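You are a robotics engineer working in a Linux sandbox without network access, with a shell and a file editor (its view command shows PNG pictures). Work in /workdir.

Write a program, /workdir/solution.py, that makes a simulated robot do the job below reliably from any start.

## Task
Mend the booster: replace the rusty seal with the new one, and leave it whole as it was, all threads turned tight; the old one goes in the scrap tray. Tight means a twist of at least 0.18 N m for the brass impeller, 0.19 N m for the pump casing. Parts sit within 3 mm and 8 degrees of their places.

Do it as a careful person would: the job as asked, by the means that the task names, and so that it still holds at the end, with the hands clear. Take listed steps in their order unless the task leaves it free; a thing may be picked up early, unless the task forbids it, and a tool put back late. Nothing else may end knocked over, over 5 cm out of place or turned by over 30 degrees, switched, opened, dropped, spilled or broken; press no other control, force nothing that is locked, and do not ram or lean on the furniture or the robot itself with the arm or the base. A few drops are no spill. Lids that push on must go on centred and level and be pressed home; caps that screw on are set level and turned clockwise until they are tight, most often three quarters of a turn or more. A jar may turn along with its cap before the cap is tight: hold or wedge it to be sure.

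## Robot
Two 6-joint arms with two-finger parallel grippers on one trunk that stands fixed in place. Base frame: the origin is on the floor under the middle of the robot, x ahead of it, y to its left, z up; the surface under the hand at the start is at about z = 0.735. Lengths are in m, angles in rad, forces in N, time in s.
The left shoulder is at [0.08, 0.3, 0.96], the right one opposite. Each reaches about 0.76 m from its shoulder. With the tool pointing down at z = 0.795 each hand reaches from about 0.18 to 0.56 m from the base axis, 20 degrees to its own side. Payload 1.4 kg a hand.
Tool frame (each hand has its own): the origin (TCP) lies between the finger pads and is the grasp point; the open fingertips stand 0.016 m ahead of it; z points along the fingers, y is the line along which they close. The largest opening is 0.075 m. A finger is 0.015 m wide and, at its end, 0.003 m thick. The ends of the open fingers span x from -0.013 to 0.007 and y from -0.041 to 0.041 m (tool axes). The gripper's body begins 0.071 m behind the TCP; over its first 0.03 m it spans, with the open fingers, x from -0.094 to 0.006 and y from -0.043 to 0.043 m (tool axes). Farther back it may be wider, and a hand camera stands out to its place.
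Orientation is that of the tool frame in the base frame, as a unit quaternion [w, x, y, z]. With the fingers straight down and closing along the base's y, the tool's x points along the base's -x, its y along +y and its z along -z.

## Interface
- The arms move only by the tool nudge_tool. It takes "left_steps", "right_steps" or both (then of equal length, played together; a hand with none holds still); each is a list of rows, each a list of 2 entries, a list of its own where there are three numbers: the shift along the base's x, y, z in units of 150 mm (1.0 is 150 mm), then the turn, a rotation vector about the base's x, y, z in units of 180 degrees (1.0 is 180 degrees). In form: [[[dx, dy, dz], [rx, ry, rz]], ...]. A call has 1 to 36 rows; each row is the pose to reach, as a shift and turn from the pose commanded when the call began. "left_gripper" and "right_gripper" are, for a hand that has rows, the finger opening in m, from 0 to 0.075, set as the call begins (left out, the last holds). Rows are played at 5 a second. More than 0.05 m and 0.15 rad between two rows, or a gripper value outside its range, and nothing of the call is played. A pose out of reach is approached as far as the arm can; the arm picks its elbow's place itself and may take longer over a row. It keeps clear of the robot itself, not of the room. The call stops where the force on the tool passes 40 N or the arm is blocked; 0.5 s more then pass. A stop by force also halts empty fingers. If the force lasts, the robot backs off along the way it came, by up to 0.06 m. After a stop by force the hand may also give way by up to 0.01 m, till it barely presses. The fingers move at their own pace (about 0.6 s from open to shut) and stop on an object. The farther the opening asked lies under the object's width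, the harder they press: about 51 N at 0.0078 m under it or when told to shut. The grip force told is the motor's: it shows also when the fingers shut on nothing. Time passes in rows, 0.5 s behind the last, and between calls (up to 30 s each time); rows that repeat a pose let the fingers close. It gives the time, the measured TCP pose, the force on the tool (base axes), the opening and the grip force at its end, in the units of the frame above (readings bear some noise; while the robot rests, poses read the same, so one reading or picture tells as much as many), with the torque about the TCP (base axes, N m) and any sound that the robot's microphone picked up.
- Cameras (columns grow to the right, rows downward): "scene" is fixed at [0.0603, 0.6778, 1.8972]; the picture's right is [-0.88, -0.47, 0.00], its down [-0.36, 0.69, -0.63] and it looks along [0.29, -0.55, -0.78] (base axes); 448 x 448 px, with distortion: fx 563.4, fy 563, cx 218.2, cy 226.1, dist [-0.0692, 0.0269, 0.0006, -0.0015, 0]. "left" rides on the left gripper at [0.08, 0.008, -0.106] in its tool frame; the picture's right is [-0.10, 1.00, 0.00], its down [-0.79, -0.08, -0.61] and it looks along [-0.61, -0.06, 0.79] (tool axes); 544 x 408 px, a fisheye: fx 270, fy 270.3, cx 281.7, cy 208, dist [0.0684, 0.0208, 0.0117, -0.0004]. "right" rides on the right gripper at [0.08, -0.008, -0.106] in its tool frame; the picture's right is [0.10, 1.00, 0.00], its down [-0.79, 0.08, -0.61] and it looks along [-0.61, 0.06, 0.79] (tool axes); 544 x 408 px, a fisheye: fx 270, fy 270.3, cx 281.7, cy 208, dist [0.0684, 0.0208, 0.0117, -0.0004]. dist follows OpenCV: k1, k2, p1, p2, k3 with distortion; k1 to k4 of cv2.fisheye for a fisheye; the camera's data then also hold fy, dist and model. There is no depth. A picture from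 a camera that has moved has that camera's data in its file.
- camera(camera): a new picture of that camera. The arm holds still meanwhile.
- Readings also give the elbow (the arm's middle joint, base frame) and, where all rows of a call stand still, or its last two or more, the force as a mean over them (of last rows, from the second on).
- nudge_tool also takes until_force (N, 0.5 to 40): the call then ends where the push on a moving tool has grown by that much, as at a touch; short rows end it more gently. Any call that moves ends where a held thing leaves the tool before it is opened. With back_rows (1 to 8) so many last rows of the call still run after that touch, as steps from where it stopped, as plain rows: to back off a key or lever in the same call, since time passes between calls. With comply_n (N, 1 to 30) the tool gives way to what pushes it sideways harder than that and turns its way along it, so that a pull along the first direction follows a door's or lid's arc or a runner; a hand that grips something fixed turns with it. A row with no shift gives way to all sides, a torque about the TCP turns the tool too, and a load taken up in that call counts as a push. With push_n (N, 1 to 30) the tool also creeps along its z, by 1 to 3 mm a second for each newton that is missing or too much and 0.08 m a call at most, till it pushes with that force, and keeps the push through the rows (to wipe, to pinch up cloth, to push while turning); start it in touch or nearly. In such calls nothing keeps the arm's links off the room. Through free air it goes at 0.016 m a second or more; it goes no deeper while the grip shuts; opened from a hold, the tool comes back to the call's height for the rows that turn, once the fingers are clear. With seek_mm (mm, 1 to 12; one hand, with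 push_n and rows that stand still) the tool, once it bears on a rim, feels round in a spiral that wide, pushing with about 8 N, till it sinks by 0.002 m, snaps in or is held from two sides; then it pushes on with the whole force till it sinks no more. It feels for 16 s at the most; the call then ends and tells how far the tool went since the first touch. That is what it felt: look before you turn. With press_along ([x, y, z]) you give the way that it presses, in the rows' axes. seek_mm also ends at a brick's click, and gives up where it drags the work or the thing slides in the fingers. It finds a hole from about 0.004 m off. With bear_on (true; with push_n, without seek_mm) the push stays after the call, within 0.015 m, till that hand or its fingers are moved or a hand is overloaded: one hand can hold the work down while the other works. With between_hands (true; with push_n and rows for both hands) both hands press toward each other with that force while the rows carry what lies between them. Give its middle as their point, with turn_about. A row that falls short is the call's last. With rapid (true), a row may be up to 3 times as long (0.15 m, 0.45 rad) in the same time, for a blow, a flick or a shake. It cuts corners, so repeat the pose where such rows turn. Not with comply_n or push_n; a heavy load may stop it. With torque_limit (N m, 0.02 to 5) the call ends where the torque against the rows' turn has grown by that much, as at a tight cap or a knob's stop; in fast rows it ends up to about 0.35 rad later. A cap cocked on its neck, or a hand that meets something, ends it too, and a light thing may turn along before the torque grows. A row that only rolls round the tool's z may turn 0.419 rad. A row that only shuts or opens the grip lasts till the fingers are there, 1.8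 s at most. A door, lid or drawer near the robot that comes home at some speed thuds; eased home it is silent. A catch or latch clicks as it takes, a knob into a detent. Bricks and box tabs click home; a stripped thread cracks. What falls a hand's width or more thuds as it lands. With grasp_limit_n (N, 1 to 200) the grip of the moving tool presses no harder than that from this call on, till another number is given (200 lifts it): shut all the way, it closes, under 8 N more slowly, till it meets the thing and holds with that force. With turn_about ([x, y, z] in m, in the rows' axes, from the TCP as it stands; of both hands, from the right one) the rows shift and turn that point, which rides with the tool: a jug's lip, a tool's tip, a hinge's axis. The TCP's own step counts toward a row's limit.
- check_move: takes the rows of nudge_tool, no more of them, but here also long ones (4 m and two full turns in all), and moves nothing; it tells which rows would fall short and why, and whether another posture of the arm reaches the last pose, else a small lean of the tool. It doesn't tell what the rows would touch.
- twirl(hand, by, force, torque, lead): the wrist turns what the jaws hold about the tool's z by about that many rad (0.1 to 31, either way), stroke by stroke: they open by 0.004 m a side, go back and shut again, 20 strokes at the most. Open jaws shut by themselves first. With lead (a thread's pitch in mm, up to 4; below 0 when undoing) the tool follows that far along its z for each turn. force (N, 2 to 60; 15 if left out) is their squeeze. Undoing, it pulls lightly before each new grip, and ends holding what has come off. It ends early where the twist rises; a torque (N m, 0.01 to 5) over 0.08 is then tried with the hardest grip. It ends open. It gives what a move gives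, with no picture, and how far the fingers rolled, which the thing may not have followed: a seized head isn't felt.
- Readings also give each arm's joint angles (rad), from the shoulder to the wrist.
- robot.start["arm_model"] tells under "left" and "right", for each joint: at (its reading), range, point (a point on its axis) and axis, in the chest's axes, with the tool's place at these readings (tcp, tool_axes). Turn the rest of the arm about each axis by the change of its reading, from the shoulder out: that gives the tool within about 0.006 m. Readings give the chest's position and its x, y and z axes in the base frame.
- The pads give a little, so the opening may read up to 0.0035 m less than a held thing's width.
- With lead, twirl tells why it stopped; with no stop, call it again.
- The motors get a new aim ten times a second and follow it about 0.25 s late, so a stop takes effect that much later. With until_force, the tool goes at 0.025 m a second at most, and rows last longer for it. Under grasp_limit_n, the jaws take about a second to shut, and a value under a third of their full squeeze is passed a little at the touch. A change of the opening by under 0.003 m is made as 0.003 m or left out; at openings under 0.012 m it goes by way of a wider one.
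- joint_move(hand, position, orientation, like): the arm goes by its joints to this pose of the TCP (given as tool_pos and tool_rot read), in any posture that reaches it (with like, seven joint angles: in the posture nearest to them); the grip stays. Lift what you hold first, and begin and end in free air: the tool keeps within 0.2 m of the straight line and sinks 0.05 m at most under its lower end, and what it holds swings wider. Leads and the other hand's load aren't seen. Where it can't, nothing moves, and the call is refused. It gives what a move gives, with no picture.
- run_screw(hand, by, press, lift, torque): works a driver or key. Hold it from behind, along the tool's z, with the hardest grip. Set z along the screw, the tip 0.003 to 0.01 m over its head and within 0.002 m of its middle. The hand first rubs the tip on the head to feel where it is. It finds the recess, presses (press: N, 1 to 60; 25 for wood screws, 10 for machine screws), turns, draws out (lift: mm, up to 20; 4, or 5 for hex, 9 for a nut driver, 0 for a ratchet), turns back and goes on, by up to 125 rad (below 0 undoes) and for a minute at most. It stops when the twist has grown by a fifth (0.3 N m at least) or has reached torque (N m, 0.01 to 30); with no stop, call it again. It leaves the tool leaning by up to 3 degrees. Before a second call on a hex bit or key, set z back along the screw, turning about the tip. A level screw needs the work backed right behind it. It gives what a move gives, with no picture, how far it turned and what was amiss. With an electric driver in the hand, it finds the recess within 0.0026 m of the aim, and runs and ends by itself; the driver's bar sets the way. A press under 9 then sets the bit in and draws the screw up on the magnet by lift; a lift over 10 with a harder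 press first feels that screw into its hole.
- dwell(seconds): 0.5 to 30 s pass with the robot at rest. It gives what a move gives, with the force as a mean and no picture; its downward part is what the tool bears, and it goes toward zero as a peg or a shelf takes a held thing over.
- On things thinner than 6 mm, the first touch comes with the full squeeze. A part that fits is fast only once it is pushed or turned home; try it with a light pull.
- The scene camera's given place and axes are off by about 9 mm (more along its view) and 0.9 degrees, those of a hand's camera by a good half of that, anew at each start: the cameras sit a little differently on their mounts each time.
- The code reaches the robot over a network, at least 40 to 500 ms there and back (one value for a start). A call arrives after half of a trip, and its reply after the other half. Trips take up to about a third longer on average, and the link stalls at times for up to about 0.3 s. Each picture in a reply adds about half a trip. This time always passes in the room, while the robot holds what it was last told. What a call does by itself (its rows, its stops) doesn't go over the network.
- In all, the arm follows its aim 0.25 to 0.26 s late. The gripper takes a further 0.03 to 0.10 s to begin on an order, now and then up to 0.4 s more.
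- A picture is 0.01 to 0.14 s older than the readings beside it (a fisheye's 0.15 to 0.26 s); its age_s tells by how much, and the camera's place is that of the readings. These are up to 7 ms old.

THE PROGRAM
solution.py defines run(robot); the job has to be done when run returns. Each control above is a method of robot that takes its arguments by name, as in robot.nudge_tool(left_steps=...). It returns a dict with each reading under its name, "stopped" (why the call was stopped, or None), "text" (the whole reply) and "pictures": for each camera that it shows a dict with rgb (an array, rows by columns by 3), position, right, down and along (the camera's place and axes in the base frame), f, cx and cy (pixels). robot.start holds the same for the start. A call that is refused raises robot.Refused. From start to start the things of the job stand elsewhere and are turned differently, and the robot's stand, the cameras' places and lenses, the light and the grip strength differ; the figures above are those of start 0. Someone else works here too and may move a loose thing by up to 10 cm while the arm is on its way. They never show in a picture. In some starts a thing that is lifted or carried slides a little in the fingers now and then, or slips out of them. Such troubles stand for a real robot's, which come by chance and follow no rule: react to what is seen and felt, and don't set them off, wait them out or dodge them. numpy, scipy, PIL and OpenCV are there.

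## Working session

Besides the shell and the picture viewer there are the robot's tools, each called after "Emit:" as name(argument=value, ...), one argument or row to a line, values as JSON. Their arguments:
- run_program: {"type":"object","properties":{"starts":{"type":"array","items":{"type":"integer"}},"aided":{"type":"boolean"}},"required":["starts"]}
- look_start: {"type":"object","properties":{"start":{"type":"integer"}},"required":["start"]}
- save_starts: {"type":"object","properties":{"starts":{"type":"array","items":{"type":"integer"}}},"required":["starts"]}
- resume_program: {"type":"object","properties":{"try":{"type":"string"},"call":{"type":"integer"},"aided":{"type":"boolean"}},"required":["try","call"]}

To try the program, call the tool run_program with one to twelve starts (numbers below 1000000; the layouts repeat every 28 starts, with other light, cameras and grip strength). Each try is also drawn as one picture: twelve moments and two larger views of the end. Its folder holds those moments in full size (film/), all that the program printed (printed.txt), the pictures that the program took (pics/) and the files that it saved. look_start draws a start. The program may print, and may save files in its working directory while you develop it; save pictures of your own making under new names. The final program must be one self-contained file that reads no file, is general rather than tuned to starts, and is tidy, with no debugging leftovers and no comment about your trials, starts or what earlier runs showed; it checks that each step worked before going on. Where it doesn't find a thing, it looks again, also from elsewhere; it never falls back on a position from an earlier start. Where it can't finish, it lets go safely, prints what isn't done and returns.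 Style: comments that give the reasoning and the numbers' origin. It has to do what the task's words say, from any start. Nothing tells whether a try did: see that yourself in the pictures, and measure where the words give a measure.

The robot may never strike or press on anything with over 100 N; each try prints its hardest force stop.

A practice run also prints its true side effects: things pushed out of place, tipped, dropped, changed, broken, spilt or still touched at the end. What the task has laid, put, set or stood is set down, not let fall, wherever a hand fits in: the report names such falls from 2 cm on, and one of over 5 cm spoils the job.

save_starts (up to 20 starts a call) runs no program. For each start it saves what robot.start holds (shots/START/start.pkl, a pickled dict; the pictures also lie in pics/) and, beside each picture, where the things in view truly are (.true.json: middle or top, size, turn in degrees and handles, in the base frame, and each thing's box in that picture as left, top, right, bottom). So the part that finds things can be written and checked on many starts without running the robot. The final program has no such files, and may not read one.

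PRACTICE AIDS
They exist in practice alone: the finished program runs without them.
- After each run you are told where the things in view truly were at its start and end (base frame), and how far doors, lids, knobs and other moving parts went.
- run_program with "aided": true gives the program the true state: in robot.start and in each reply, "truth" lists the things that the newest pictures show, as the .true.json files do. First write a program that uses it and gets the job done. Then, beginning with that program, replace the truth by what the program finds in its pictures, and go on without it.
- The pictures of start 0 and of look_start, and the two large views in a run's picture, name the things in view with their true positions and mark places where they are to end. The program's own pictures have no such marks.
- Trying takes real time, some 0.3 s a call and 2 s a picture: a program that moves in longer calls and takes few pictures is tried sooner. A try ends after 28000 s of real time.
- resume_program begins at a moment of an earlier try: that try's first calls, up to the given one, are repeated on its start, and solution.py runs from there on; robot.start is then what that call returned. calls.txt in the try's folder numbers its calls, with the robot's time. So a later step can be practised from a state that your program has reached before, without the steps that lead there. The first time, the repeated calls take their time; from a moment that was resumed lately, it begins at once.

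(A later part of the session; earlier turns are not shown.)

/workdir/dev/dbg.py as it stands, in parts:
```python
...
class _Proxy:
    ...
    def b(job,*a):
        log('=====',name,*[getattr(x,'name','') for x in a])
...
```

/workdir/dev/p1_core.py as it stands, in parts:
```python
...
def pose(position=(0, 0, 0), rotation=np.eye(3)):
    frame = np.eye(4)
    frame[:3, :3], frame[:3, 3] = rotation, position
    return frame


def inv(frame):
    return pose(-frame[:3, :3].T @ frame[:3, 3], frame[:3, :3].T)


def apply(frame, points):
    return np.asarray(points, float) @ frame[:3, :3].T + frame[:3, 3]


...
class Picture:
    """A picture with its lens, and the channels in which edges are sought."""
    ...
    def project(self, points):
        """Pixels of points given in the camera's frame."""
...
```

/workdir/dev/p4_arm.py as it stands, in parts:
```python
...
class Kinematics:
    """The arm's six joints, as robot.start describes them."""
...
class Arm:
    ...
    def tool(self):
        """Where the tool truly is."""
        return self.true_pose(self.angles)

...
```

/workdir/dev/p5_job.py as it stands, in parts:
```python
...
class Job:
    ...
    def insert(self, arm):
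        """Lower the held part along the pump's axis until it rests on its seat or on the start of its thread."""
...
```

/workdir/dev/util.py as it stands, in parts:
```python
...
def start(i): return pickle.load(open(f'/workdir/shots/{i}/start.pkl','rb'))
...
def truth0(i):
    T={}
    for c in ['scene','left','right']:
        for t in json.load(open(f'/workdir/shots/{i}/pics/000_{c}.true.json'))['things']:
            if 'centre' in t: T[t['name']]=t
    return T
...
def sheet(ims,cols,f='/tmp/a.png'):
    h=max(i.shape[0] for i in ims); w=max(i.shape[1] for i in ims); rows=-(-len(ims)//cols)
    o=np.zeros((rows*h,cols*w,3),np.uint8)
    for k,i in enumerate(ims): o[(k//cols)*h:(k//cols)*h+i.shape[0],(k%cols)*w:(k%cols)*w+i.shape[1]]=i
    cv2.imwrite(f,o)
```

```bash
cd /workdir/dev; sed -n 330,660p p5_job.py
```

```text
            if part.frame is None:
                self.search(part.name, lambda picture: self.see_standing(picture, part))
            arm, yaw, tilt = self.plan_pick(part)
            planned = part.frame[:3, 3]
            high = self.travel_height(arm) - BOARD_Z - part.pick_height
            for height in (max(high, 0.06), part.height - part.pick_height + 0.025):
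                self.travel(arm, grasp_pose(part.frame[:3, 3] + (part.pick_height + height) * UP, yaw, tilt), part.opening)
                if not self.see_standing(self.look(arm), part):
                    part.frame = None
                if part.frame is None or np.linalg.norm(part.frame[:3, 3] - planned) > 0.012:
                    break
                if part is self.casing:
                    yaw += wrap(yaw_of(part.frame) - yaw, np.pi / 3)
            else:
                place = part.frame[:3, 3]
                target = grasp_pose(place + part.pick_height * UP, yaw, tilt)
                arm.settle(raised(target, height), 0.0015)
                if arm.lower(target, 0.007) or arm.tool[2, 3] - target[2, 3] < 0.003:
                    if self.grip(arm, part, place):
                        part.frame = None
                        return arm
                    arm.let_go(part.opening)
                arm.go(raised(target, height + 0.01), step=0.01)
        raise Trouble(f"the {part.name} can't be gripped")

    def put_down(self, arm, place, yaw):
        """Stand the held part on a level surface at `place`, let go and rise."""
        part, target = arm.part, flat_pose(*place[:2], yaw, place[2])
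        self.travel(arm, raised(target, 0.03) @ inv(arm.hold))
        self.look(arm)
        # A part that is gripped low hangs above the fingertips, which touch first.
        tips = apply(target @ inv(arm.hold), PADS)[2] - TIPS
        arm.lower(raised(target, max(place[2] - tips, 0) - 0.002), 0.005)
        if arm.load[2, 3] - place[2] > 0.012:
            raise Trouble(f"something is in the way under the {part.name}")
        part.frame = flat_pose(*arm.load[:2, 3], yaw_of(arm.load), place[2])
        self.release(arm)

    def release(self, arm):
        part = arm.part
        arm.let_go(part.opening)
        arm.go(raised(arm.tool, part.height - part.grip_height + 0.035), step=0.01)

    def set_aside(self, arm):
        upright = inv(arm.hold)
        point, yaw = self.plan_spot(arm, np.arccos(-upright[2, 2]))
        self.put_down(arm, np.array([*point[:2], BOARD_Z]), yaw)

    def scrap(self, arm):
        """Stand the held seal in the tray, which is looked at last from right above."""
        for _ in range(5):
            planned = self.tray
            yaws = arm.radial(planned) + np.array([0, 0.3, -0.3, 0.6, -0.6])
            target = next((pose_ for pose_ in (flat_pose(*planned[:2], yaw, 0.751) for yaw in yaws)
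                           if arm.reaches(pose_ @ inv(arm.hold), raised(pose_, 0.13) @ inv(arm.hold))), None)
            if target is None:
                raise Trouble("the tray is out of reach")
            self.travel(arm, raised(target, 0.13) @ inv(arm.hold))
            if not self.see_tray(self.look(arm)):
                self.search("tray", self.see_tray, arms=[arm])
            elif np.linalg.norm(self.tray - planned) < 0.012:
                return self.put_down(arm, np.array([*self.tray[:2], 0.751]), yaw_of(target))
        raise Trouble("the tray doesn't stay in its place")

    # ------------------------------------------------------------ at the pump

    def hover(self, arm, part, yaw, tilt):
        """Look at the pump from just above the part that is on top."""
        self.travel(arm, grasp_pose(self.on_axis(self.top() + 0.03), yaw, tilt), part.opening)
        return self.look(arm)

    def grip_on_pump(self, arm, part, z, yaw, tilt):
        """With the open hand about the part or just above it, grip it; its underside is at height z."""
        for _ in range(3):
            target = grasp_pose(self.on_axis(z + part.grip_height), yaw, tilt)
            if arm.tool[2, 3] - target[2, 3] > 0.008:
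                arm.settle(raised(target, arm.tool[2, 3] - target[2, 3]), 0.0015)
                arm.lower(target, 0.008)
            arm.settle(target, 0.0013)
            if self.grip(arm, part, self.on_axis(z)):
                return
            arm.let_go(part.opening)
            arm.go(raised(target, 0.03), step=0.01)
            picture = self.look(arm)
            if part is self.casing:
                yaw += wrap(yaw_of(self.see_hexagon(picture, pose(self.on_axis(z)))) - yaw, np.pi / 3)
        raise Trouble(f"the {part.name} can't be gripped on the pump")

    def swing(self, arm, angle, lead, step=0.1, **options):
        """Turn the hand about the pump's axis, rising by `lead` a turn; gives the angle made and any stop."""
        start, before = arm.aim, yaw_of(arm.tool)
        count = int(abs(angle) / step) + 1
        stop = arm.play([about(self.on_axis(0), UP * share, UP * lead * share / (2 * np.pi)) @ start
                         for share in np.arange(1, count + 1) * angle / count], **options)
        return wrap(yaw_of(arm.tool) - before), stop

    def regrip(self, arm, part, z, toward):
        """Open, swing back toward one end of the window, and grip again; the casing by two flats."""
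        yaw, tilt = yaw_of(arm.tool), self.tilt
        arm.relax()
        arm.let_go(part.opening)
        back = toward - yaw
        if part is self.casing:
            back = np.fix(back / (np.pi / 3) + 0.04 * np.sign(back)) * np.pi / 3
        arm.go(*(grasp_pose(self.on_axis(z + part.grip_height + 0.003), yaw + back * share, tilt)
                 for share in np.linspace(0, 1, int(abs(back) / 0.1) + 2)))
        self.look(arm)
        self.grip_on_pump(arm, part, z, yaw + back, tilt)

    def comes_free(self, arm):
        """Pull with a few newtons; a part that stays on its thread is let down again."""
        start = arm.tool
        arm.go(raised(start, 0.012), step=0.003)
        if arm.tool[2, 3] - start[2, 3] > 0.003:
            return True
        arm.go(start, step=0.006)
        return False

    def unscrew(self, part):
        arm, (first, last) = self.worker, self.window
        # Views from across the window teach the joints' offsets, on which the strokes' roundness depends.
        for yaw in (last, (first + last) / 2, first) if part is self.casing else (first,):
            picture = self.hover(arm, part, yaw, self.tilt)
        seen = self.see_on_pump(picture, part)
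        if seen is None:
            raise Trouble(f"the {part.name} isn't on the pump")
        if part is self.casing:
            yaw += (yaw_of(self.see_hexagon(picture, seen)) - yaw) % (np.pi / 3)
            self.hover(arm, part, yaw, self.tilt)
        turned = part.turns * 2 * np.pi * part.undone
        self.grip_on_pump(arm, part, part.seat + part.lead * turned / (2 * np.pi), yaw, self.tilt)
        while turned < (part.turns + 2) * 2 * np.pi:
            made, stop = self.swing(arm, last - yaw_of(arm.tool), part.lead)
            if stop:
                raise Trouble(f"the {part.name} won't turn: {stop}")
            turned += made
            if turned > part.turns * 2 * np.pi - 1.0 and self.comes_free(arm):
                part.undone = True
                return arm
            self.regrip(arm, part, part.seat + part.lead * turned / (2 * np.pi), first)
        raise Trouble(f"the {part.name} doesn't come off its thread")

    def pull_off(self, part):
        """Grip a part that only sits on the pump."""
        arm = self.right if part is self.rusty else self.worker
        tilt = next((tilt for tilt in (self.tilt, *TILTS) if self.serves_pump(arm, part, tilt)), None)
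        if tilt is None:
            raise Trouble(f"the {part.name} is out of reach")
        yaw = arm.radial(self.on_axis(0))
        self.hover(arm, part, yaw, tilt)
        if self.see_on_pump(self.hover(arm, part, yaw, tilt), part) is None:
            raise Trouble(f"the {part.name} isn't on the pump")
        self.grip_on_pump(arm, part, part.seat, yaw, tilt)
        return arm

    def lift_out(self, arm):
        """Draw the held part up along the axis, turning the hand back to where the arm reaches highest."""
        part = arm.part
        part.on_pump = False
        start, back = arm.load, arm.radial(self.on_axis(0)) - yaw_of(arm.load)
        rise = self.top() + 0.015 - start[2, 3]
        arm.go(*(flat_pose(*self.on_axis(0)[:2], yaw_of(start) + back * max(2 * share - 1, 0), start[2, 3] + rise * share)
                 @ inv(arm.hold) for share in np.linspace(0.1, 1, 10)), step=0.004)
        self.look(arm)
        if arm.load[2, 3] < self.top() - 0.002:
            raise Trouble(f"the {part.name} hasn't come off")

    def insert(self, arm):
        """Lower the held part along the pump's axis until it rests on its seat or on the start of its thread."""
        part, yaw = arm.part, arm.radial(self.on_axis(0))
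        rest = part.seat + part.turns * part.lead

        def centred(z, tap=(0, 0)):
            return flat_pose(*self.on_axis(0)[:2], yaw, z) @ flat_pose(*np.multiply(tap, 0.001))

        self.travel(arm, centred(max(self.top(), part.ledges[0]) + 0.013) @ inv(arm.hold))
        self.look(arm)
        arm.settle(centred(max(self.top(), part.ledges[0]) + 0.011), 0.0007)
        for ledge in part.ledges:
            for tap in TAPS:
                arm.lower(centred(ledge + 0.006, tap), 0.003)
                self.look(arm)
                if arm.lower(centred(ledge - 0.004, tap), 0.002, 0.0006):
                    break
                self.look(arm, strained=True)
                if arm.load[2, 3] < ledge - 0.0025:
                    break
                self.learn_depth(arm, ledge)
                arm.go(centred(ledge + 0.014, tap) @ inv(arm.hold), step=0.005)
            else:
                raise Trouble(f"the {part.name} doesn't go on")
        arm.lower(centred(rest - 0.004), 0.003, guided=True)
        self.look(arm, strained=True)
        return arm.load[2, 3] - rest

    def learn_depth(self, arm, ledge):
        """A part that bears on a ledge is at a known height, which tells its distance from the camera."""
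        eye = (arm.tool @ arm.mount)[:3, 3]
        ratio = (ledge - eye[2]) / (arm.load[2, 3] - eye[2])
        if abs(arm.load[2, 3] - ledge) < 0.002 and lean(arm.load) < 0.06:
            arm.part.depth *= ratio
            arm.hold[:3, 3] = arm.mount[:3, 3] + ratio * (arm.hold - arm.mount)[:3, 3]

    def tighten(self, arm):
        """Turn on by single degrees until the twist is enough; False if the part just turns along."""
        start = yaw_of(arm.tool)
        for _ in range(30):
            lag = wrap(yaw_of(arm.tool) - yaw_of(arm.aim))
            if arm.twist > TIGHT and lag > 0.05:
                return True
            if yaw_of(arm.tool) < self.window[0] - 0.04 or (start - yaw_of(arm.tool) > 0.1 and lag < 0.03):
                break
            self.swing(arm, -0.022, 0, 0.011)
        return False

    def screw_on(self, arm):
        part, (last, first) = arm.part, self.window
        full, turned = part.turns * 2 * np.pi, 0.0
        for stroke in range(6 * part.turns + 8):
            while (left := yaw_of(arm.tool) - last) > 0.06:
                # A stop comes a third of a second late, so the last 50 degrees are turned slowly.
                free = full - 0.9 - turned
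                angle, step = (min(left, free), 0.07) if free > 0.1 else (min(left, 0.6), 0.02)
                made, stop = self.swing(arm, -angle, part.lead, step, torque_limit=0.3)
                turned -= made
                if stop or wrap(yaw_of(arm.tool) - yaw_of(arm.aim)) > 0.05:
                    before = yaw_of(arm.tool)
                    if self.tighten(arm):
                        arm.relax()
                        return
                    turned += before - yaw_of(arm.tool)
            if not part.on_pump:
                if self.comes_free(arm):
                    arm.lower(raised(arm.load, -0.015), 0.003, guided=True)
                    self.swing(arm, first - yaw_of(arm.tool), 0)
                    turned = 0.0
                    continue
                part.on_pump = True
            self.regrip(arm, part, part.seat + part.lead * max(full - turned, 0) / (2 * np.pi), first)
        raise Trouble(f"the {part.name} doesn't get tight")

    # ------------------------------------------------------------ the steps

    def fetch(self, part):
        """Get a part into a hand, from wherever it is."""
        if not part.on_pump:
            return self.pick(part)
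        arm = self.unscrew(part) if part.turns else self.pull_off(part)
        self.lift_out(arm)
        return arm

    def recover(self, arm):
        """After a slip, draw the empty hand back and see where the part has come to rest."""
        part = arm.part
        arm.let_go(part.opening)
        arm.go(raised(arm.tool, max(self.travel_height(arm) + 0.03 - apply(arm.tool, PADS)[2], 0.01)), step=0.015)
        part.frame, part.on_pump = None, False

        def see(picture):
            part.on_pump = self.see_on_pump(picture, part) is not None
            return part.on_pump or self.see_standing(picture, part)

        self.search(part.name, see, arm.tool[:3, 3])

    def attempt(self, step, part):
        for _ in range(5):
            try:
                return step(part)
            except Slipped:
                self.recover(self.active)
        raise Trouble(f"the {part.name} keeps slipping out of the fingers")

    def take_off(self, part):
        arm = self.fetch(part)
        if part is self.rusty:
            self.scrap(arm)
        else:
            self.set_aside(arm)

    def put_on(self, part):
        arm = self.fetch(part)
        if self.insert(arm) > 0.004:
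            raise Trouble(f"the {part.name} doesn't go home")
        if part.turns:
            self.screw_on(arm)
        part.on_pump = True
        self.release(arm)
        seen = self.see_on_pump(self.look(arm), part)
        if seen is None or abs(seen[2, 3] - part.seat) > 0.0025:
            print(f"The {part.name} doesn't look seated.")

    def survey(self):
        for arm in self.arms:
            picture = self.get_bearings(arm)
            if arm is self.left:
                self.see_standing(picture, self.new)
            else:
                self.see_tray(picture)
            self.park(arm)
        if self.new.frame is None:
            self.search("new seal", lambda picture: self.see_standing(picture, self.new))
        if self.tray is None:
            self.search("tray", self.see_tray)
        self.choose_worker()

    def mend(self):
        self.survey()
        for part in (self.casing, self.diffuser, self.impeller, self.rusty):
            self.attempt(self.take_off, part)
        for part in (self.new, self.impeller, self.diffuser, self.casing):
            self.attempt(self.put_on, part)
        self.park(self.active)


def run(robot):
    job = Job(robot)
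    try:
        job.mend()
    except Trouble as trouble:
        print("Not done:", trouble)
```

```bash
cd /workdir/dev; cat dbg.py mk.sh x.sh env.py util.py replay.py; cat /tmp/ed.py; cat /tmp/x2.py; ls /workdir/runs | tail -40
```

```text
import pickle, traceback, time as _time
np.set_printoptions(suppress=True,linewidth=250,precision=4)
_LOG=[]; _REP=[]; _T={}; _S=dict(calls=0,t=0,pics=0,depth=0)
_NAMES={'casing':'pump casing','diffuser':'white diffuser','impeller':'brass impeller','rusty seal':'rusty seal','new seal':'new seal'}
def mm(v): return '['+' '.join(f'{x*1000:.1f}' for x in np.ravel(v))+']'
def dg(v): return '['+' '.join(f'{np.degrees(x):.1f}' for x in np.ravel(v))+']'
def log(*a): _LOG.append(f"{_S['calls']:4d} {_S['t']:6.1f} "+'  '*_S['depth']+' '.join(str(x) for x in a))
class _Proxy:
    def __init__(s,r): s.r=r; s.start=r.start; s.note(s.keep(r.start))
    def note(s,rep):
        _S['t']=rep.get('t',_S['t'])
        for t in rep.get('truth',[]) or []:
            if 'centre' in t: _T[t['name']]=t
        for k,v in rep.items():
            if 'sound' in k or 'hear' in k or 'microphone' in k: log('SOUND',k,v)
        if rep.get('stopped'): log('STOP',rep['stopped'][:110])
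        for k in rep:
            if 'out of reach' in k: log('REACH',k,rep[k])
        return rep
    def keep(s,rep):
        r=dict(rep); r['pictures']={c:{k:v for k,v in p.items() if k!='rgb'} for c,p in (rep.get('pictures') or {}).items()}; _REP.append(r); return rep
    def nudge_tool(s,**k): _S['calls']+=1; return s.note(s.keep(s.r.nudge_tool(**k)))
    def camera(s,**k): _S['calls']+=1; _S['pics']+=1; return s.note(s.keep(s.r.camera(**k)))
def _truth(part,frame):
    t=_T.get(_NAMES[part.name]); b=_T.get('seal repair kit board')
    if not t or not b or frame is None: return ''
    c=np.array(t['centre'])-np.r_[b['centre'][:2],0]
    return f"err {mm(apply(frame,UP*part.height/2)-c)} ttilt {t['tilt']} tyaw {t['yaw']}"
def _wrap(cls,name,after=None,before=None):
    f=getattr(cls,name)
    def g(self,*a,**k):
        pre=before(self,*a,**k) if before else None
        _S['depth']+=1
        try: r=f(self,*a,**k)
        finally: _S['depth']-=1
        if after: after(self,r,pre,*a,**k)
        return r
    setattr(cls,name,g)
def _look(j,r,pre,arm,strained=False):
    f=j.fit; s=gap(arm.tool,pre)
    log('look',arm.name[0],mm(apply(arm.tool,PADS)),f'y{np.degrees(yaw_of(arm.tool)):.0f} sh {f.share():.2f}/{f.count()} sur',mm(s[:3]),dg(s[3:]),'pump',mm(j.pump[:2,3]),dg(yaw_of(j.pump)),
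        *(['| LOAD',mm(arm.load[:3,3]),dg(arm.load[:2,2]),f'sh {j.load_fit.share():.2f} c {j.load_fit.colour:.2f} hold',mm(arm.hold[:3,3]),_truth(arm.part,arm.load)] if arm.part else []))
_wrap(Job,'look',_look,lambda j,arm,strained=False:arm.tool)
def _pf(j): return '' if j.part_fit is None else f'sh {j.part_fit.share():.2f} c {j.part_fit.colour:.2f}'
_wrap(Job,'see_standing',lambda j,r,pre,p,part,**k:log('standing',part.name,r,_pf(j),*( [mm(part.frame[:3,3]),dg(yaw_of(part.frame)),_truth(part,part.frame)] if r else [])))
_wrap(Job,'see_on_pump',lambda j,r,pre,p,part:log('on_pump',part.name,_pf(j),*([mm(r[:3,3]),dg(r[:2,2]),_truth(part,r)] if r is not None else ['NONE'])))
_wrap(Job,'see_tray',lambda j,r,pre,p:log('tray',r,j.tray,_T.get('scrap tray',{}).get('centre')))
_wrap(Job,'get_bearings',lambda j,r,pre,arm:log('bearings',arm.name,'shift',mm(arm.shift),'off',dg(arm.offsets),'wood',arm.wood,_T.get('seal repair kit board',{}).get('centre')))
_wrap(Job,'choose_worker',lambda j,r,pre:log('worker',j.worker.name,dg(j.tilt),dg(j.window)))
_wrap(Job,'plan_pick',lambda j,r,pre,part:log('plan_pick',r[0].name,dg(r[1:])))
_wrap(Job,'plan_spot',lambda j,r,pre,*a:log('spot',mm(r[0]),dg(r[1])))
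_wrap(Job,'grip',lambda j,r,pre,arm,part,place:log('grip',r,f'w {arm.width}','pads-place',mm(apply(arm.tool,PADS)-place)))
_wrap(Job,'swing',lambda j,r,pre,arm,*a,**k:log('swing',dg(a[0]),'made',dg(r[0]),'lag',dg(wrap(yaw_of(arm.tool)-yaw_of(arm.aim))),'T',arm.twist,'F',arm.reply[arm.name+'_force'],'w',arm.width,_truth(arm.part,arm.load) if arm.part else ''))
_wrap(Job,'comes_free',lambda j,r,pre,arm:log('free',r,mm(arm.tool[2,3]-pre)),lambda j,arm:arm.tool[2,3])
_wrap(Job,'tighten',lambda j,r,pre,arm:log('TIGHT',r,arm.twist))
_wrap(Job,'learn_depth',lambda j,r,pre,arm,l:log('BLOCKED at',l,'depth',round(arm.part.depth,4),mm(arm.load[:3,3])))
_wrap(Arm,'settle',lambda a,r,pre,t,tol:log('settle',_S['calls']-pre,mm(gap(t,a.load)[:3]),dg(gap(t,a.load)[3:])) if _S['calls']>pre else None,lambda *a:_S['calls'])
def _step(a,r,pre,*x,**k):
    if 'path' in _S: _S['path'].append(a.load[:3,3]-_S['goal'][:3,3])
_wrap(Arm,'play',_step)
def _lb(a,t,*x,**k): _S['path']=[]; _S['goal']=t
_wrap(Arm,'lower',lambda a,r,pre,t,*x,**k:log('lower',r,f'to {t[2,3]*1000:.1f} lag',mm(a.tool[2,3]-a.aim[2,3]),' '.join(mm(p) for p in _S.pop('path')[-9:])),_lb)
def _save(j,name):
    def b(job,*a):
        log('=====',name,*[getattr(x,'name','') for x in a])
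    return b
for _n in ('take_off','put_on','pick','insert','screw_on','put_down','lift_out','search'): _wrap(Job,_n,None,(lambda n:lambda j,*a,**k:log('==',n,*[x if isinstance(x,str) else getattr(x,'name','') for x in a]))(_n))
def _state(j):
    ix=lambda x,l:None if x is None else l.index(x)
    return dict(job={k:v for k,v in vars(j).items() if k in('pump','tray','tilt','window')},active=ix(j.active,j.arms),worker=ix(j.worker,j.arms),
      arms=[dict({k:v for k,v in vars(a).items() if k not in('robot','part','kinematics','reply')},part=ix(a.part,j.parts)) for a in j.arms],
      parts=[{k:v for k,v in vars(p).items() if k in('frame','on_pump','undone','depth','quality')} for p in j.parts],start=_REP[0])
def _keep(j,*a,**k): pickle.dump(_state(j),open(f"state_{_S['calls']}.pkl",'wb'))
def _restore(robot,f):
    st=pickle.load(open(f,'rb')); now=robot.start; robot.start=st['start']; j=Job(robot); vars(j).update(st['job']); _REP[0]=st['start']
    j.active=None if st['active'] is None else j.arms[st['active']]; j.worker=j.arms[st['worker']]
    for a,d in zip(j.arms,st['arms']): vars(a).update(d); a.part=None if d['part'] is None else j.parts[d['part']]
    for p,d in zip(j.parts,st['parts']): vars(p).update(d)
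    return j
def _where(*a,**k):
    b=_T.get('seal repair kit board')
    if b: log('TRUTH',' | '.join(f"{n} {mm(np.array(_T[m]['centre'])-np.r_[b['centre'][:2],0])} t{_T[m]['tilt']} y{_T[m]['yaw']}" for n,m in _NAMES.items() if m in _T))
def _slip(j,arm): _keep(j); log('SLIP',arm.part.name,'at',mm(arm.load[:3,3])); _S['slip']=arm.part; _where()
for _n in ('take_off','put_on'): _wrap(Job,_n,None,_keep)
_wrap(Job,'recover',_where,_slip)
_run=run
def run(robot):
    t0=_time.process_time()
    try: (globals().get('_exp') or _run)(_Proxy(robot))
    except Exception: s=traceback.format_exc(); log(s); print(s[-900:])
    finally:
        _where(); log('END'); print('\n'.join(l[:260] for l in _LOG if any(w in l for w in('SLIP','TRUTH','TIGHT','STOP st','BLOCKED')) and 'torque grew' not in l)); pickle.dump(_REP,open('replies.pkl','wb')); open('log.txt','w').write('\n'.join(_LOG)+'\n'); print('calls',_S['calls'],'pics',_S['pics'],'t',_S['t'],'cpu',round(_time.process_time()-t0))
#!/bin/bash
cd /workdir; for f in dev/p[1-5]_*.py dev/dbg.py $1; do cat $f; echo; echo; done > solution.py
#!/bin/bash
# x.sh experiment.py folder call
(echo "glob_state='/workdir/runs/$2/state_$3.pkl'"; cat $1) > /tmp/_x.py; /workdir/dev/mk.sh /tmp/_x.py
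import sys,time,re,os; sys.path.insert(0,'/workdir/dev')
from util import *
for _f in sorted(glob.glob('/workdir/dev/p[1-5]_*.py'))+['/workdir/dev/ba.py']: exec(compile(open(_f).read(),_f,'exec'))
def rectify(p,frame,origin,ex,ey,xr,yr,S=8,gamma=0.55,grid=True):
    """view of a plane; xr, yr in mm; y upward"""
    xs=np.arange(xr[0],xr[1],1/S); ys=np.arange(yr[1],yr[0],-1/S); X,Y=np.meshgrid(xs,ys)
    P=np.asarray(origin)+X[...,None]*1e-3*ex+Y[...,None]*1e-3*ey
    m=p.project(apply(frame,P)).astype(np.float32)
    im=cv2.remap(np.ascontiguousarray(p.data['rgb'][...,::-1]),m,None,cv2.INTER_CUBIC)
    im=(255*(im/255.)**gamma).astype(np.uint8)
    if grid:
        for x in range(-(-xr[0]//5)*5,xr[1],5):
            for y in range(-(-yr[0]//5)*5,yr[1],5): cv2.circle(im,(int((x-xr[0])*S),int((yr[1]-y)*S)),1,(0,255,0) if x%10==0 and y%10==0 else (255,255,0),-1)
        for x in range(-(-xr[0]//10)*10,xr[1],10): cv2.putText(im,str(x),(int((x-xr[0])*S)-8,12),0,.4,(0,0,255))
        for y in range(-(-yr[0]//10)*10,yr[1],10): cv2.putText(im,str(y),(0,int((yr[1]-y)*S)+4),0,.4,(0,0,255))
    return im
def side_view(p,frame,xr,yr,c=(0,0,0),**k):
    eye=inv(frame)[:3,3]; d=unit((np.asarray(c)-eye)*[1,1,0]); return rectify(p,frame,np.asarray(c,float),np.cross(d,UP),UP,xr,yr,**k)
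def top_view(p,frame,z,r,c=(0,0),**k): return rectify(p,frame,np.array([c[0],c[1],z]),np.array([1.,0,0]),np.array([0,1.,0]),(-r,r),(-r,r),**k)
def zoom(p,f,height,radius,label='',size=400):
    c=p.project(apply(f.frame,[0,0,height/2])).astype(int); r=int((radius*1.4+.004)*270/np.linalg.norm(apply(f.frame,[0,0,height/2])))
    S=max(2,int(round(size/2/r))); x0,y0=max(c[0]-r,0),max(c[1]-r,0)
    im=cv2.resize(draw(p,[f],S,(x0,y0,x0+2*r,y0+2*r)),(size,size)); cv2.putText(im,label,(5,15),0,.5,(0,255,255)); return im
import json,pickle,glob,sys,cv2,numpy as np
np.set_printoptions(suppress=True,linewidth=200,precision=4)
def start(i): return pickle.load(open(f'/workdir/shots/{i}/start.pkl','rb'))
def loadpic(f):
    c=json.load(open(f[:-4]+'.json')); c['rgb']=cv2.imread(f)[...,::-1].copy(); return c
def truth0(i):
    T={}
    for c in ['scene','left','right']:
        for t in json.load(open(f'/workdir/shots/{i}/pics/000_{c}.true.json'))['things']:
            if 'centre' in t: T[t['name']]=t
    return T
def draw(pic,fits,S=2,crop=None,gamma=0.7):
    im=(255*(pic.data['rgb'][...,::-1]/255.)**gamma).astype(np.uint8)
    im=cv2.resize(im,None,fx=S,fy=S,interpolation=cv2.INTER_CUBIC)
    for f in fits:
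        if not hasattr(f,'debug'): continue
        _,px,n,off,left,good,g=f.debug
        for p,nn,o,l,gd in zip(px,n,off,left,good):
            q=((p+nn*(o-l)+.5)*S-.5)*16
            cv2.circle(im,(int(q[0]),int(q[1])),16,(0,255,0) if gd>.5 else (0,0,255),-1,cv2.LINE_AA,4)
    if crop: im=im[crop[1]*S:crop[3]*S,crop[0]*S:crop[2]*S]
    return im
def sheet(ims,cols,f='/tmp/a.png'):
    h=max(i.shape[0] for i in ims); w=max(i.shape[1] for i in ims); rows=-(-len(ims)//cols)
    o=np.zeros((rows*h,cols*w,3),np.uint8)
    for k,i in enumerate(ims): o[(k//cols)*h:(k//cols)*h+i.shape[0],(k%cols)*w:(k%cols)*w+i.shape[1]]=i
    cv2.imwrite(f,o)

# exec after env.py: replay(folder, upto) runs the job on recorded replies and returns the Job at call `upto`
class Done(BaseException): pass
class Replay:
    def __init__(s,folder,upto=None):
        s.reps=pickle.load(open(folder+'/replies.pkl','rb')); s.k=0; s.upto=upto
        files=sorted(glob.glob(folder+'/pics/*.png'),key=lambda f:int(os.path.basename(f).split('_')[0])); files=[f for f in files if not os.path.basename(f).startswith('000_')]
        s.files={}
        for k,r in enumerate(s.reps[1:],1):
            if r['pictures']: s.files[k]=files.pop(0)
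        s.start=s.reps[0]
        for c,p in s.start['pictures'].items():
            if os.path.exists(f'{folder}/pics/000_{c}.png'): p['rgb']=cv2.imread(f'{folder}/pics/000_{c}.png')[...,::-1].copy()
    def get(s,k):
        r=dict(s.reps[k])
        if r['pictures']: r['pictures']={c:dict(p,rgb=cv2.imread(s.files[k])[...,::-1].copy()) for c,p in r['pictures'].items()}
        return r
    def next(s,pic):
        if s.k==s.upto or s.k+1>=len(s.reps): raise Done
        s.k+=1; r=s.get(s.k)
        if bool(r['pictures'])!=pic: print('replay diverges at',s.k); raise Done
        return r
    def nudge_tool(s,**k): return s.next(False)
    def camera(s,**k): return s.next(True)
def replay(folder,upto=None):
    r=Replay(folder,upto); j=Job(r)
    try: j.mend()
    except Done: pass
    except (Trouble,Slipped) as e: print('ended',repr(e),r.k)
    r.upto=None
    return j,r
def logpics(folder):
    """(call, arm, Picture-data, truth) of every picture of a run"""
    r=Replay(folder); return r
def old_job(folder,upto):
    """replay with the run's own code; returns (namespace, job, replay)"""
    ns={}; src=open(folder+'/solution.py').read().split('import pickle, traceback')[0]; exec(compile(src,folder,'exec'),ns)
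    r=Replay(folder,upto); j=ns['Job'](r)
    try: j.mend()
    except Done: pass
    except Exception as e: print('ended',repr(e),r.k)
    return ns,j,r
def harvest(folder):
    """every look of a run: picture data, camera pose in the world, hand state, truth"""
    ns={}; src=open(folder+'/solution.py').read().split('import pickle, traceback')[0]; exec(compile(src,folder,'exec'),ns)
    r=Replay(folder); out=[]; J=ns['Job']; look=J.look; T={}
    def spy(j,arm,*a,**k):
        rec=dict(k=r.k+1,arm=arm.name,side=arm.side,mount=arm.mount.copy(),wood=arm.wood.copy(),width=arm.width,before=arm.tool,hold0=arm.hold.copy(),part=arm.part and arm.part.name,stack=j.stack(),folder=folder,strained=bool(a and a[0] or k.get('strained')))
        try: p=look(j,arm,*a,**k); rec['ok']=True; return p
        finally:
            for q in r.reps[max(0,r.k-3):r.k+1]:
                for t in q.get('truth') or []:
                    if 'centre' in t: T[t['name']]=t
            if r.k in r.files:
                rec.update(tool=arm.tool,hold=arm.hold.copy(),pump=j.pump.copy(),truth=dict(T),file=r.files[r.k],data=r.reps[r.k]['pictures'][arm.name]); out.append(rec)
    J.look=spy
    for t in r.reps[0].get('truth') or []:
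        if 'centre' in t: T[t['name']]=t
    try: J(r).mend()
    except Done: pass
    except Exception as e: pass
    return out
def pic_of(rec):
    p=Picture(dict(rec['data'],rgb=cv2.imread(rec['file'])[...,::-1].copy())); p.tones-=rec['wood']; hide_gripper(p,rec['mount'],rec['width']); p.frame=inv(rec['tool']@rec['mount']); return p
TN={'casing':'pump casing','diffuser':'white diffuser','impeller':'brass impeller','rusty seal':'rusty seal','new seal':'new seal'}
def true_centre(rec,name):
    T=rec['truth']; return np.array(T[TN[name]]['centre'])-np.r_[T['seal repair kit board']['centre'][:2],0]
def looks(pattern='0*'):
    out=[]
    for f in sorted(glob.glob(f'/workdir/runs/{pattern}')):
        if not os.path.exists(f+'/replies.pkl'): continue
        if not os.path.exists(f+'/looks.pkl'): pickle.dump(harvest(f),open(f+'/looks.pkl','wb'))
        out+=pickle.load(open(f+'/looks.pkl','rb'))
    return out
def snaps(folder):
    out=pickle.load(open(f'/workdir/runs/{folder}/snaps.pkl','rb'))
    for r in out: r['folder']=folder
    return out
def snap_pic(r):
    p=Picture(r['data']); p.tones-=r['wood']; hide_gripper(p,r['mount'],r['width']); p.frame=inv(r['tool']@r['mount']); return p
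def crop_at(p,point,radius,size=260,label=''):
    q=apply(p.frame,point); c=p.project(q); R=radius*270/np.linalg.norm(q)*1.15; S=size/2/R
    M=np.array([[S,0,size/2-S*c[0]],[0,S,size/2-S*c[1]]]); im=cv2.warpAffine(np.ascontiguousarray(p.data['rgb'][...,::-1]),M,(size,size),flags=cv2.INTER_CUBIC)
    im=(255*(im/255.)**0.7).astype(np.uint8); cv2.putText(im,label,(3,13),0,.42,(0,0,255)); return im,M
def sub(f,a,b):
    f='/workdir/dev/'+f; s=open(f).read(); assert s.count(a)==1,(f,a,s.count(a)); open(f,'w').write(s.replace(a,b))
def _exp(robot):
    j=_restore(robot,glob_state); R=[]
    def snap(arm,tag):
        p=j.look(arm); R.append(dict(k=_S['calls'],tag=tag,arm=arm.name,side=arm.side,mount=arm.mount,wood=arm.wood,width=arm.width,tool=arm.tool,hold=arm.hold,truth=dict(_T),data=p.data,stack=j.stack(),pump=j.pump)); pickle.dump(R,open('snaps.pkl','wb'))
    def centre(part): return np.array(_T[_NAMES[part.name]]['centre'])-np.r_[_T['seal repair kit board']['centre'][:2],0]
    def views(arm,part,tag):
        c=centre(part); print(tag,part.name,mm(c),_T[_NAMES[part.name]]['tilt'])
        for dy,h,t in ((0,0.2,0.1),(-0.9,0.11,0.1),(0.9,0.11,0.1),(0,0.11,0.5)):
            v=grasp_pose([c[0],c[1],BOARD_Z+h+0.03*(part is j.casing)],arm.radial(c)+dy,t)
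            if arm.reaches(v): j.travel(arm,v,MAX_OPEN); snap(arm,f'{tag} {part.name}')
        print('   ',mm(centre(part)),_T[_NAMES[part.name]]['tilt'])
    def take(arm,part,frame,h,yaw,tilt):
        point=apply(frame,UP*h); point[2]=max(point[2],BOARD_Z+0.016); t=grasp_pose(point,yaw,tilt)
        j.travel(arm,raised(t,0.06),part.opening); j.look(arm); arm.settle(raised(t,0.05),0.0015); arm.lower(t,0.007)
        ok=arm.shut(part); print('grip',ok,arm.width); arm.part=part; arm.hold=inv(arm.tool)@frame
        arm.go(raised(arm.aim,0.07),step=0.01)
    def drop(arm,part,place,yaw,tilt):
        t=grasp_pose([*place,0],yaw,tilt); low=apply(t@arm.hold,part.hull())[:,2].min(); z=max(BOARD_Z-low+0.002,BOARD_Z+0.018)
        arm.go(raised(t,z+0.05)); p=arm.part; arm.part=None; snap(arm,f'held {part.name}'); arm.part=p
        arm.lower(raised(t,z)@arm.hold,0.005); arm.let_go(MAX_OPEN); arm.go(raised(arm.tool,0.07),step=0.01)
    for part,arm,spot in ((j.new,j.left,(0.0,0.26)),(j.impeller,j.right,(0.05,-0.14)),(j.diffuser,j.right,(-0.05,-0.33)),(j.casing,j.right,(-0.05,-0.17))):
      try:
        yaw=arm.radial(np.array(spot))
        h=part.grip_height if part is j.casing else part.height/2
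        if part is j.casing: yaw+=wrap(yaw_of(part.frame)-yaw,np.pi/3)
        f=flat_pose(*centre(part)[:2],yaw,BOARD_Z)
        take(arm,part,f,h,yaw,np.radians(40))
        drop(arm,part,spot,yaw,np.radians(-38)); views(arm,part,'S')
        if _T[_NAMES[part.name]]['tilt']>60 and part is not j.casing:
            Rm=rot(UP*yaw)@rot([0,-np.pi/2,0]); Rm=Rm if Rm[:3,2]@heading(yaw)>0 else Rm
            Rm=rot(UP*yaw)@rot([0,np.pi/2,0])
            f=pose(centre(part)-Rm[:,2]*part.height/2,Rm)
            take(arm,part,f,h,yaw,np.radians(40))
            drop(arm,part,spot,yaw,np.radians(-38)); views(arm,part,'D')
      except (Slipped,Trouble) as e:
        print('EXC',repr(e)); arm.let_go(MAX_OPEN); arm.go(raised(arm.tool,0.07),step=0.01)
      part.frame=None
016_start0
017_start0
018_start0
018_start13
018_start22
018_start35
019_start0
019_start1
020_start1
020_start2
020_start3
020_start4
020_start5
020_start6
021_start1
021_start2
021_start3
021_start4
022_start0
023_start1
023_start2
023_start3
023_start4
023_start5
023_start6
024_start10
024_start11
024_start12
024_start13
024_start14
024_start15
024_start16
024_start17
024_start18
024_start7
024_start8
024_start9
025_start7
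026_start7
027_start7
```

```bash
cd /workdir/dev; mkdir -p old; cp p[1-5]_*.py dbg.py old/; grep -h "swing" ../runs/024_start7/log.txt | head -4 | cut -c1-150; grep -h "swing" ../runs/024_start*/log.txt | awk '{for(i=1;i<=NF;i++) if($i=="T") t=$(i+1); if ($4 !~ /-/) print t}' | sort -n | sed -n '1,5p'; grep -h "TRUTH" ../runs/024_start{7,8,10}/log.txt | cut -c1-330; python3 - <<'E'
import sys; sys.path.insert(0,'/workdir/dev')
exec(open('/workdir/dev/env.py').read())
s=start(0); k=Kinematics(s['arm_model']['left'],np.array(s['chest position']))
print(apply(inv(k.tool),k.points)); print(k.axes@k.tool[:3,:3]); print(k.limits)
T=truth0(0)
for n,t in T.items(): print(n,t['centre'],t.get('size'))
E
ls ../runs/024_start7 | head -30
```

```text
  23   48.7     swing [106.2] made [105.5] lag [-0.4] T -0.02 F [-3.0, -2.0, 1.2] w 0.0395 err [-0.4 1.7 0.4] ttilt 0 tyaw 15.0
  30   68.6     swing [120.8] made [119.5] lag [-1.3] T -0.06 F [0.3, 0.3, -0.1] w 0.0396 err [-0.2 -1.6 0.3] ttilt 0 tyaw 134.0
  37   88.8     swing [121.4] made [121.4] lag [-0.1] T -0.08 F [-4.1, -3.1, 0.4] w 0.0396 err [1.1 -2.1 -0.2] ttilt 0 tyaw -105.0
  45  112.0     swing [120.2] made [119.3] lag [-0.9] T -0.04 F [-1.7, -1.3, 0.1] w 0.0396 err [-0.5 -0.8 0.4] ttilt 0 tyaw 14.0
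-0.3
-0.16
-0.14
-0.14
-0.14
 599 1325.2 TRUTH casing [0.0 0.0 876.0] t0 y-50.0 | diffuser [1.0 0.0 863.0] t0 y-90.0 | impeller [0.0 0.0 866.0] t0 y-77.0 | rusty seal [72.0 -253.0 761.0] t0 y-124.0 | new seal [1.0 0.0 849.0] t0 y-119.0
 593 1170.6 TRUTH casing [0.0 0.0 876.0] t0 y-56.0 | diffuser [0.0 0.0 863.0] t0 y-78.0 | impeller [0.0 0.0 866.0] t0 y-50.0 | rusty seal [71.0 -256.0 761.0] t0 y-132.0 | new seal [0.0 0.0 849.0] t0 y-131.0
 589 1221.3 TRUTH casing [0.0 0.0 876.0] t0 y-62.0 | diffuser [0.0 -1.0 863.0] t0 y-90.0 | impeller [0.0 0.0 866.0] t0 y-89.0 | rusty seal [77.0 -258.0 761.0] t0 y-126.0 | new seal [0.0 0.0 849.0] t0 y68.0
[[ 0.3339 -0.0011 -0.0229]
 [ 0.3145 -0.0012 -0.0641]
 [ 0.2005 -0.0017 -0.3021]
 [-0.044  -0.0004 -0.2403]
 [-0.0835  0.0001 -0.1663]
 [-0.044  -0.0001 -0.131 ]]
[[-0.0154  0.0041  0.9999]
 [ 0.0043  1.     -0.004 ]
 [ 0.0043  1.     -0.004 ]
 [ 0.0043  1.     -0.004 ]
 [-1.      0.0043 -0.    ]
 [ 0.      0.     -1.    ]]
[[-2.5831  3.0194]
 [-1.5359  2.0595]
 [ 0.0349  3.0543]
 [-1.5359  1.5359]
 [ 0.0349  3.1067]
 [-2.0595  2.0595]]
new seal [0.398, 0.193, 0.757] [0.026, 0.026, 0.02]
pump casing [0.432, 0.0, 0.876] [0.08, 0.08, 0.072]
scrap tray [0.502, -0.255, 0.759] [0.11, 0.09, 0.024]
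booster pump body [0.439, 0.0, 0.808] [0.13, 0.134, 0.123]
seal repair kit board [0.432, 0.0, 0.757] [0.88, 0.33, 0.045]
seal repair leaflet [0.744, -0.038, 0.868] [0.42, 0.193, 0.265]
calls.txt
film
film.png
log.txt
looks.pkl
pics
printed.txt
replies.pkl
solution.py
state_114.pkl
state_209.pkl
state_238.pkl
state_316.pkl
state_439.pkl
state_493.pkl
state_6.pkl
state_87.pkl
```

```bash
cd /workdir/dev; python3 - <<'E'
import sys; sys.path.insert(0,'/workdir/dev')
exec(open('/workdir/dev/env.py').read())
for i in range(28):
    T=truth0(i); b=np.array(T['seal repair kit board']['centre'])
    print(i,b[:2],*[(n[:9],np.round(np.array(t['centre'])-np.r_[b[:2],0],3).tolist(),t.get('yaw')) for n,t in T.items() if n in('seal repair leaflet','new seal')],[n for n in T if n not in('new seal','pump casing','scrap tray','booster pump body','seal repair kit board','seal repair leaflet')])
E
grep -h "on_pump rusty" ../runs/024_start{7,8,10}/log.txt | cut -c1-150
```

```text
0 [0.432 0.   ] ('new seal', [-0.034, 0.193, 0.757], 146.0) ('seal repa', [0.312, -0.038, 0.868], -91.0) []
1 [ 0.432 -0.05 ] ('new seal', [-0.052, 0.12, 0.757], -12.0) ('seal repa', [0.352, -0.087, 0.868], -74.0) []
2 [0.382 0.05 ] ('new seal', [-0.101, 0.164, 0.757], 151.0) ('seal repa', [0.361, 0.057, 0.868], -86.0) ['brass impeller']
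3 [0.432 0.05 ] ('new seal', [-0.016, 0.234, 0.757], -114.0) []
4 [0.432 0.   ] ('new seal', [-0.129, 0.211, 0.757], -132.0) ('seal repa', [0.346, -0.093, 0.868], -74.0) []
5 [ 0.432 -0.1  ] ('new seal', [-0.098, 0.197, 0.757], 59.0) ['brass impeller']
6 [ 0.382 -0.05 ] ('new seal', [-0.106, 0.163, 0.757], -8.0) ('seal repa', [0.316, 0.07, 0.868], -81.0) ['brass impeller']
7 [0.432 0.   ] ('new seal', [0.031, 0.154, 0.757], -101.0) ['white diffuser', 'brass impeller']
8 [ 0.332 -0.1  ] ('new seal', [-0.062, 0.133, 0.757], -125.0) ('seal repa', [0.345, -0.023, 0.868], -80.0) []
9 [0.482 0.05 ] ('new seal', [-0.143, 0.191, 0.757], -37.0) ('seal repa', [0.305, 0.121, 0.868], -91.0) []
10 [ 0.432 -0.1  ] ('new seal', [-0.133, 0.225, 0.757], 78.0) ('seal repa', [0.359, -0.087, 0.868], -88.0) []
11 [ 0.432 -0.05 ] ('new seal', [-0.139, 0.097, 0.757], -14.0) ['brass impeller']
12 [0.482 0.1  ] ('new seal', [-0.13, 0.16, 0.757], -166.0) []
13 [0.432 0.   ] ('new seal', [-0.147, 0.133, 0.757], -79.0) ('seal repa', [0.34, -0.087, 0.868], -88.0) []
14 [ 0.382 -0.05 ] ('new seal', [-0.035, 0.214, 0.757], -87.0) ('seal repa', [0.378, 0.005, 0.868], -110.0) []
15 [0.482 0.05 ] ('new seal', [0.002, 0.212, 0.757], 22.0) []
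16 [0.382 0.05 ] ('new seal', [-0.02, 0.163, 0.757], 86.0) ('seal repa', [0.377, 0.077, 0.868], -77.0) ['brass impeller']
17 [0.382 0.05 ] ('new seal', [-0.008, 0.125, 0.757], 66.0) ('seal repa', [0.33, 0.017, 0.868], -77.0) ['white diffuser', 'brass impeller']
18 [0.382 0.05 ] ('new seal', [-0.113, 0.026, 0.757], -30.0) ('seal repa', [0.364, -0.03, 0.868], -91.0) ['brass impeller']
19 [ 0.432 -0.05 ] ('new seal', [0.008, 0.2, 0.757], -112.0) []
20 [0.382 0.05 ] ('new seal', [-0.091, 0.246, 0.757], 128.0) ('seal repa', [0.289, -0.007, 0.868], -88.0) []
21 [ 0.382 -0.05 ] ('new seal', [-0.15, 0.183, 0.757], 78.0) ['brass impeller']
22 [0.432 0.   ] ('new seal', [-0.046, 0.194, 0.757], -134.0) []
23 [0.382 0.1  ] ('new seal', [-0.001, 0.181, 0.757], -124.0) ('seal repa', [0.349, -0.068, 0.868], -103.0) ['brass impeller']
24 [ 0.482 -0.1  ] ('new seal', [-0.079, 0.23, 0.757], -110.0) []
25 [ 0.432 -0.1  ] ('new seal', [-0.015, 0.162, 0.757], 102.0) ('seal repa', [0.349, -0.057, 0.868], -96.0) ['white diffuser', 'brass impeller']
26 [0.382 0.05 ] ('new seal', [-0.022, 0.124, 0.757], 47.0) ('seal repa', [0.358, -0.001, 0.868], -105.0) []
27 [ 0.432 -0.05 ] ('new seal', [0.031, 0.094, 0.757], 159.0) []
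 214  516.3     on_pump rusty seal sh 0.50 c 0.71 [2.3 1.4 838.3] [-0.3 0.0] err [2.2 1.5 -0.7] ttilt 0 tyaw -90.0
 208  441.2     on_pump rusty seal sh 0.56 c 0.73 [2.9 1.6 838.4] [-0.7 -0.3] err [2.7 1.6 -0.6] ttilt 0 tyaw -90.0
 206  467.8     on_pump rusty seal sh 0.55 c 0.88 [1.1 0.9 838.3] [0.4 0.3] err [1.2 1.0 -0.7] ttilt 0 tyaw -90.0
```

View /workdir/start0/pics/000_scene.png

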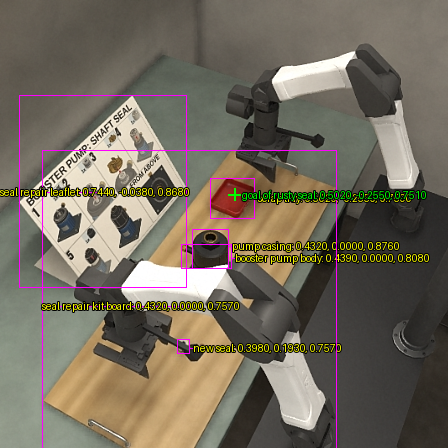

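```bash
cd /workdir/dev; python3 - <<'E'
exec(open('/workdir/dev/env.py').read())
ims=[]
for i in (0,5,12):
    s=start(i); p=Picture(s['pictures']['scene'])
    for a in ('right','left'):
        w,*xyz=s[a+'_tool_rot']; T=pose(s[a+'_tool_pos'],Rotation.from_quat([*xyz,w]).as_matrix()); F=inv(p.given)@T
        c=p.project(apply(F,[-0.02,0,-0.1])); S=2.6; size=400
        M=np.array([[S,0,size/2-S*c[0]],[0,S,size/2-S*c[1]]]); im=cv2.warpAffine(np.ascontiguousarray(p.data['rgb'][...,::-1]),M,(size,size),flags=cv2.INTER_CUBIC); im=(255*(im/255.)**0.55).astype(np.uint8)
        for q,col in [([-0.044,y,-0.09],(0,255,0)) for y in (-0.1,-0.05,0,0.05,0.1)]+[([0,0,0],(0,0,255)),([0.08,0,-0.106],(255,0,0))]:
            u=M@np.r_[p.project(apply(F,q)),1]; cv2.circle(im,(int(u[0]),int(u[1])),2,col,-1)
        ims.append(im)
sheet(ims,3)
E
```

```text
(no output)
```

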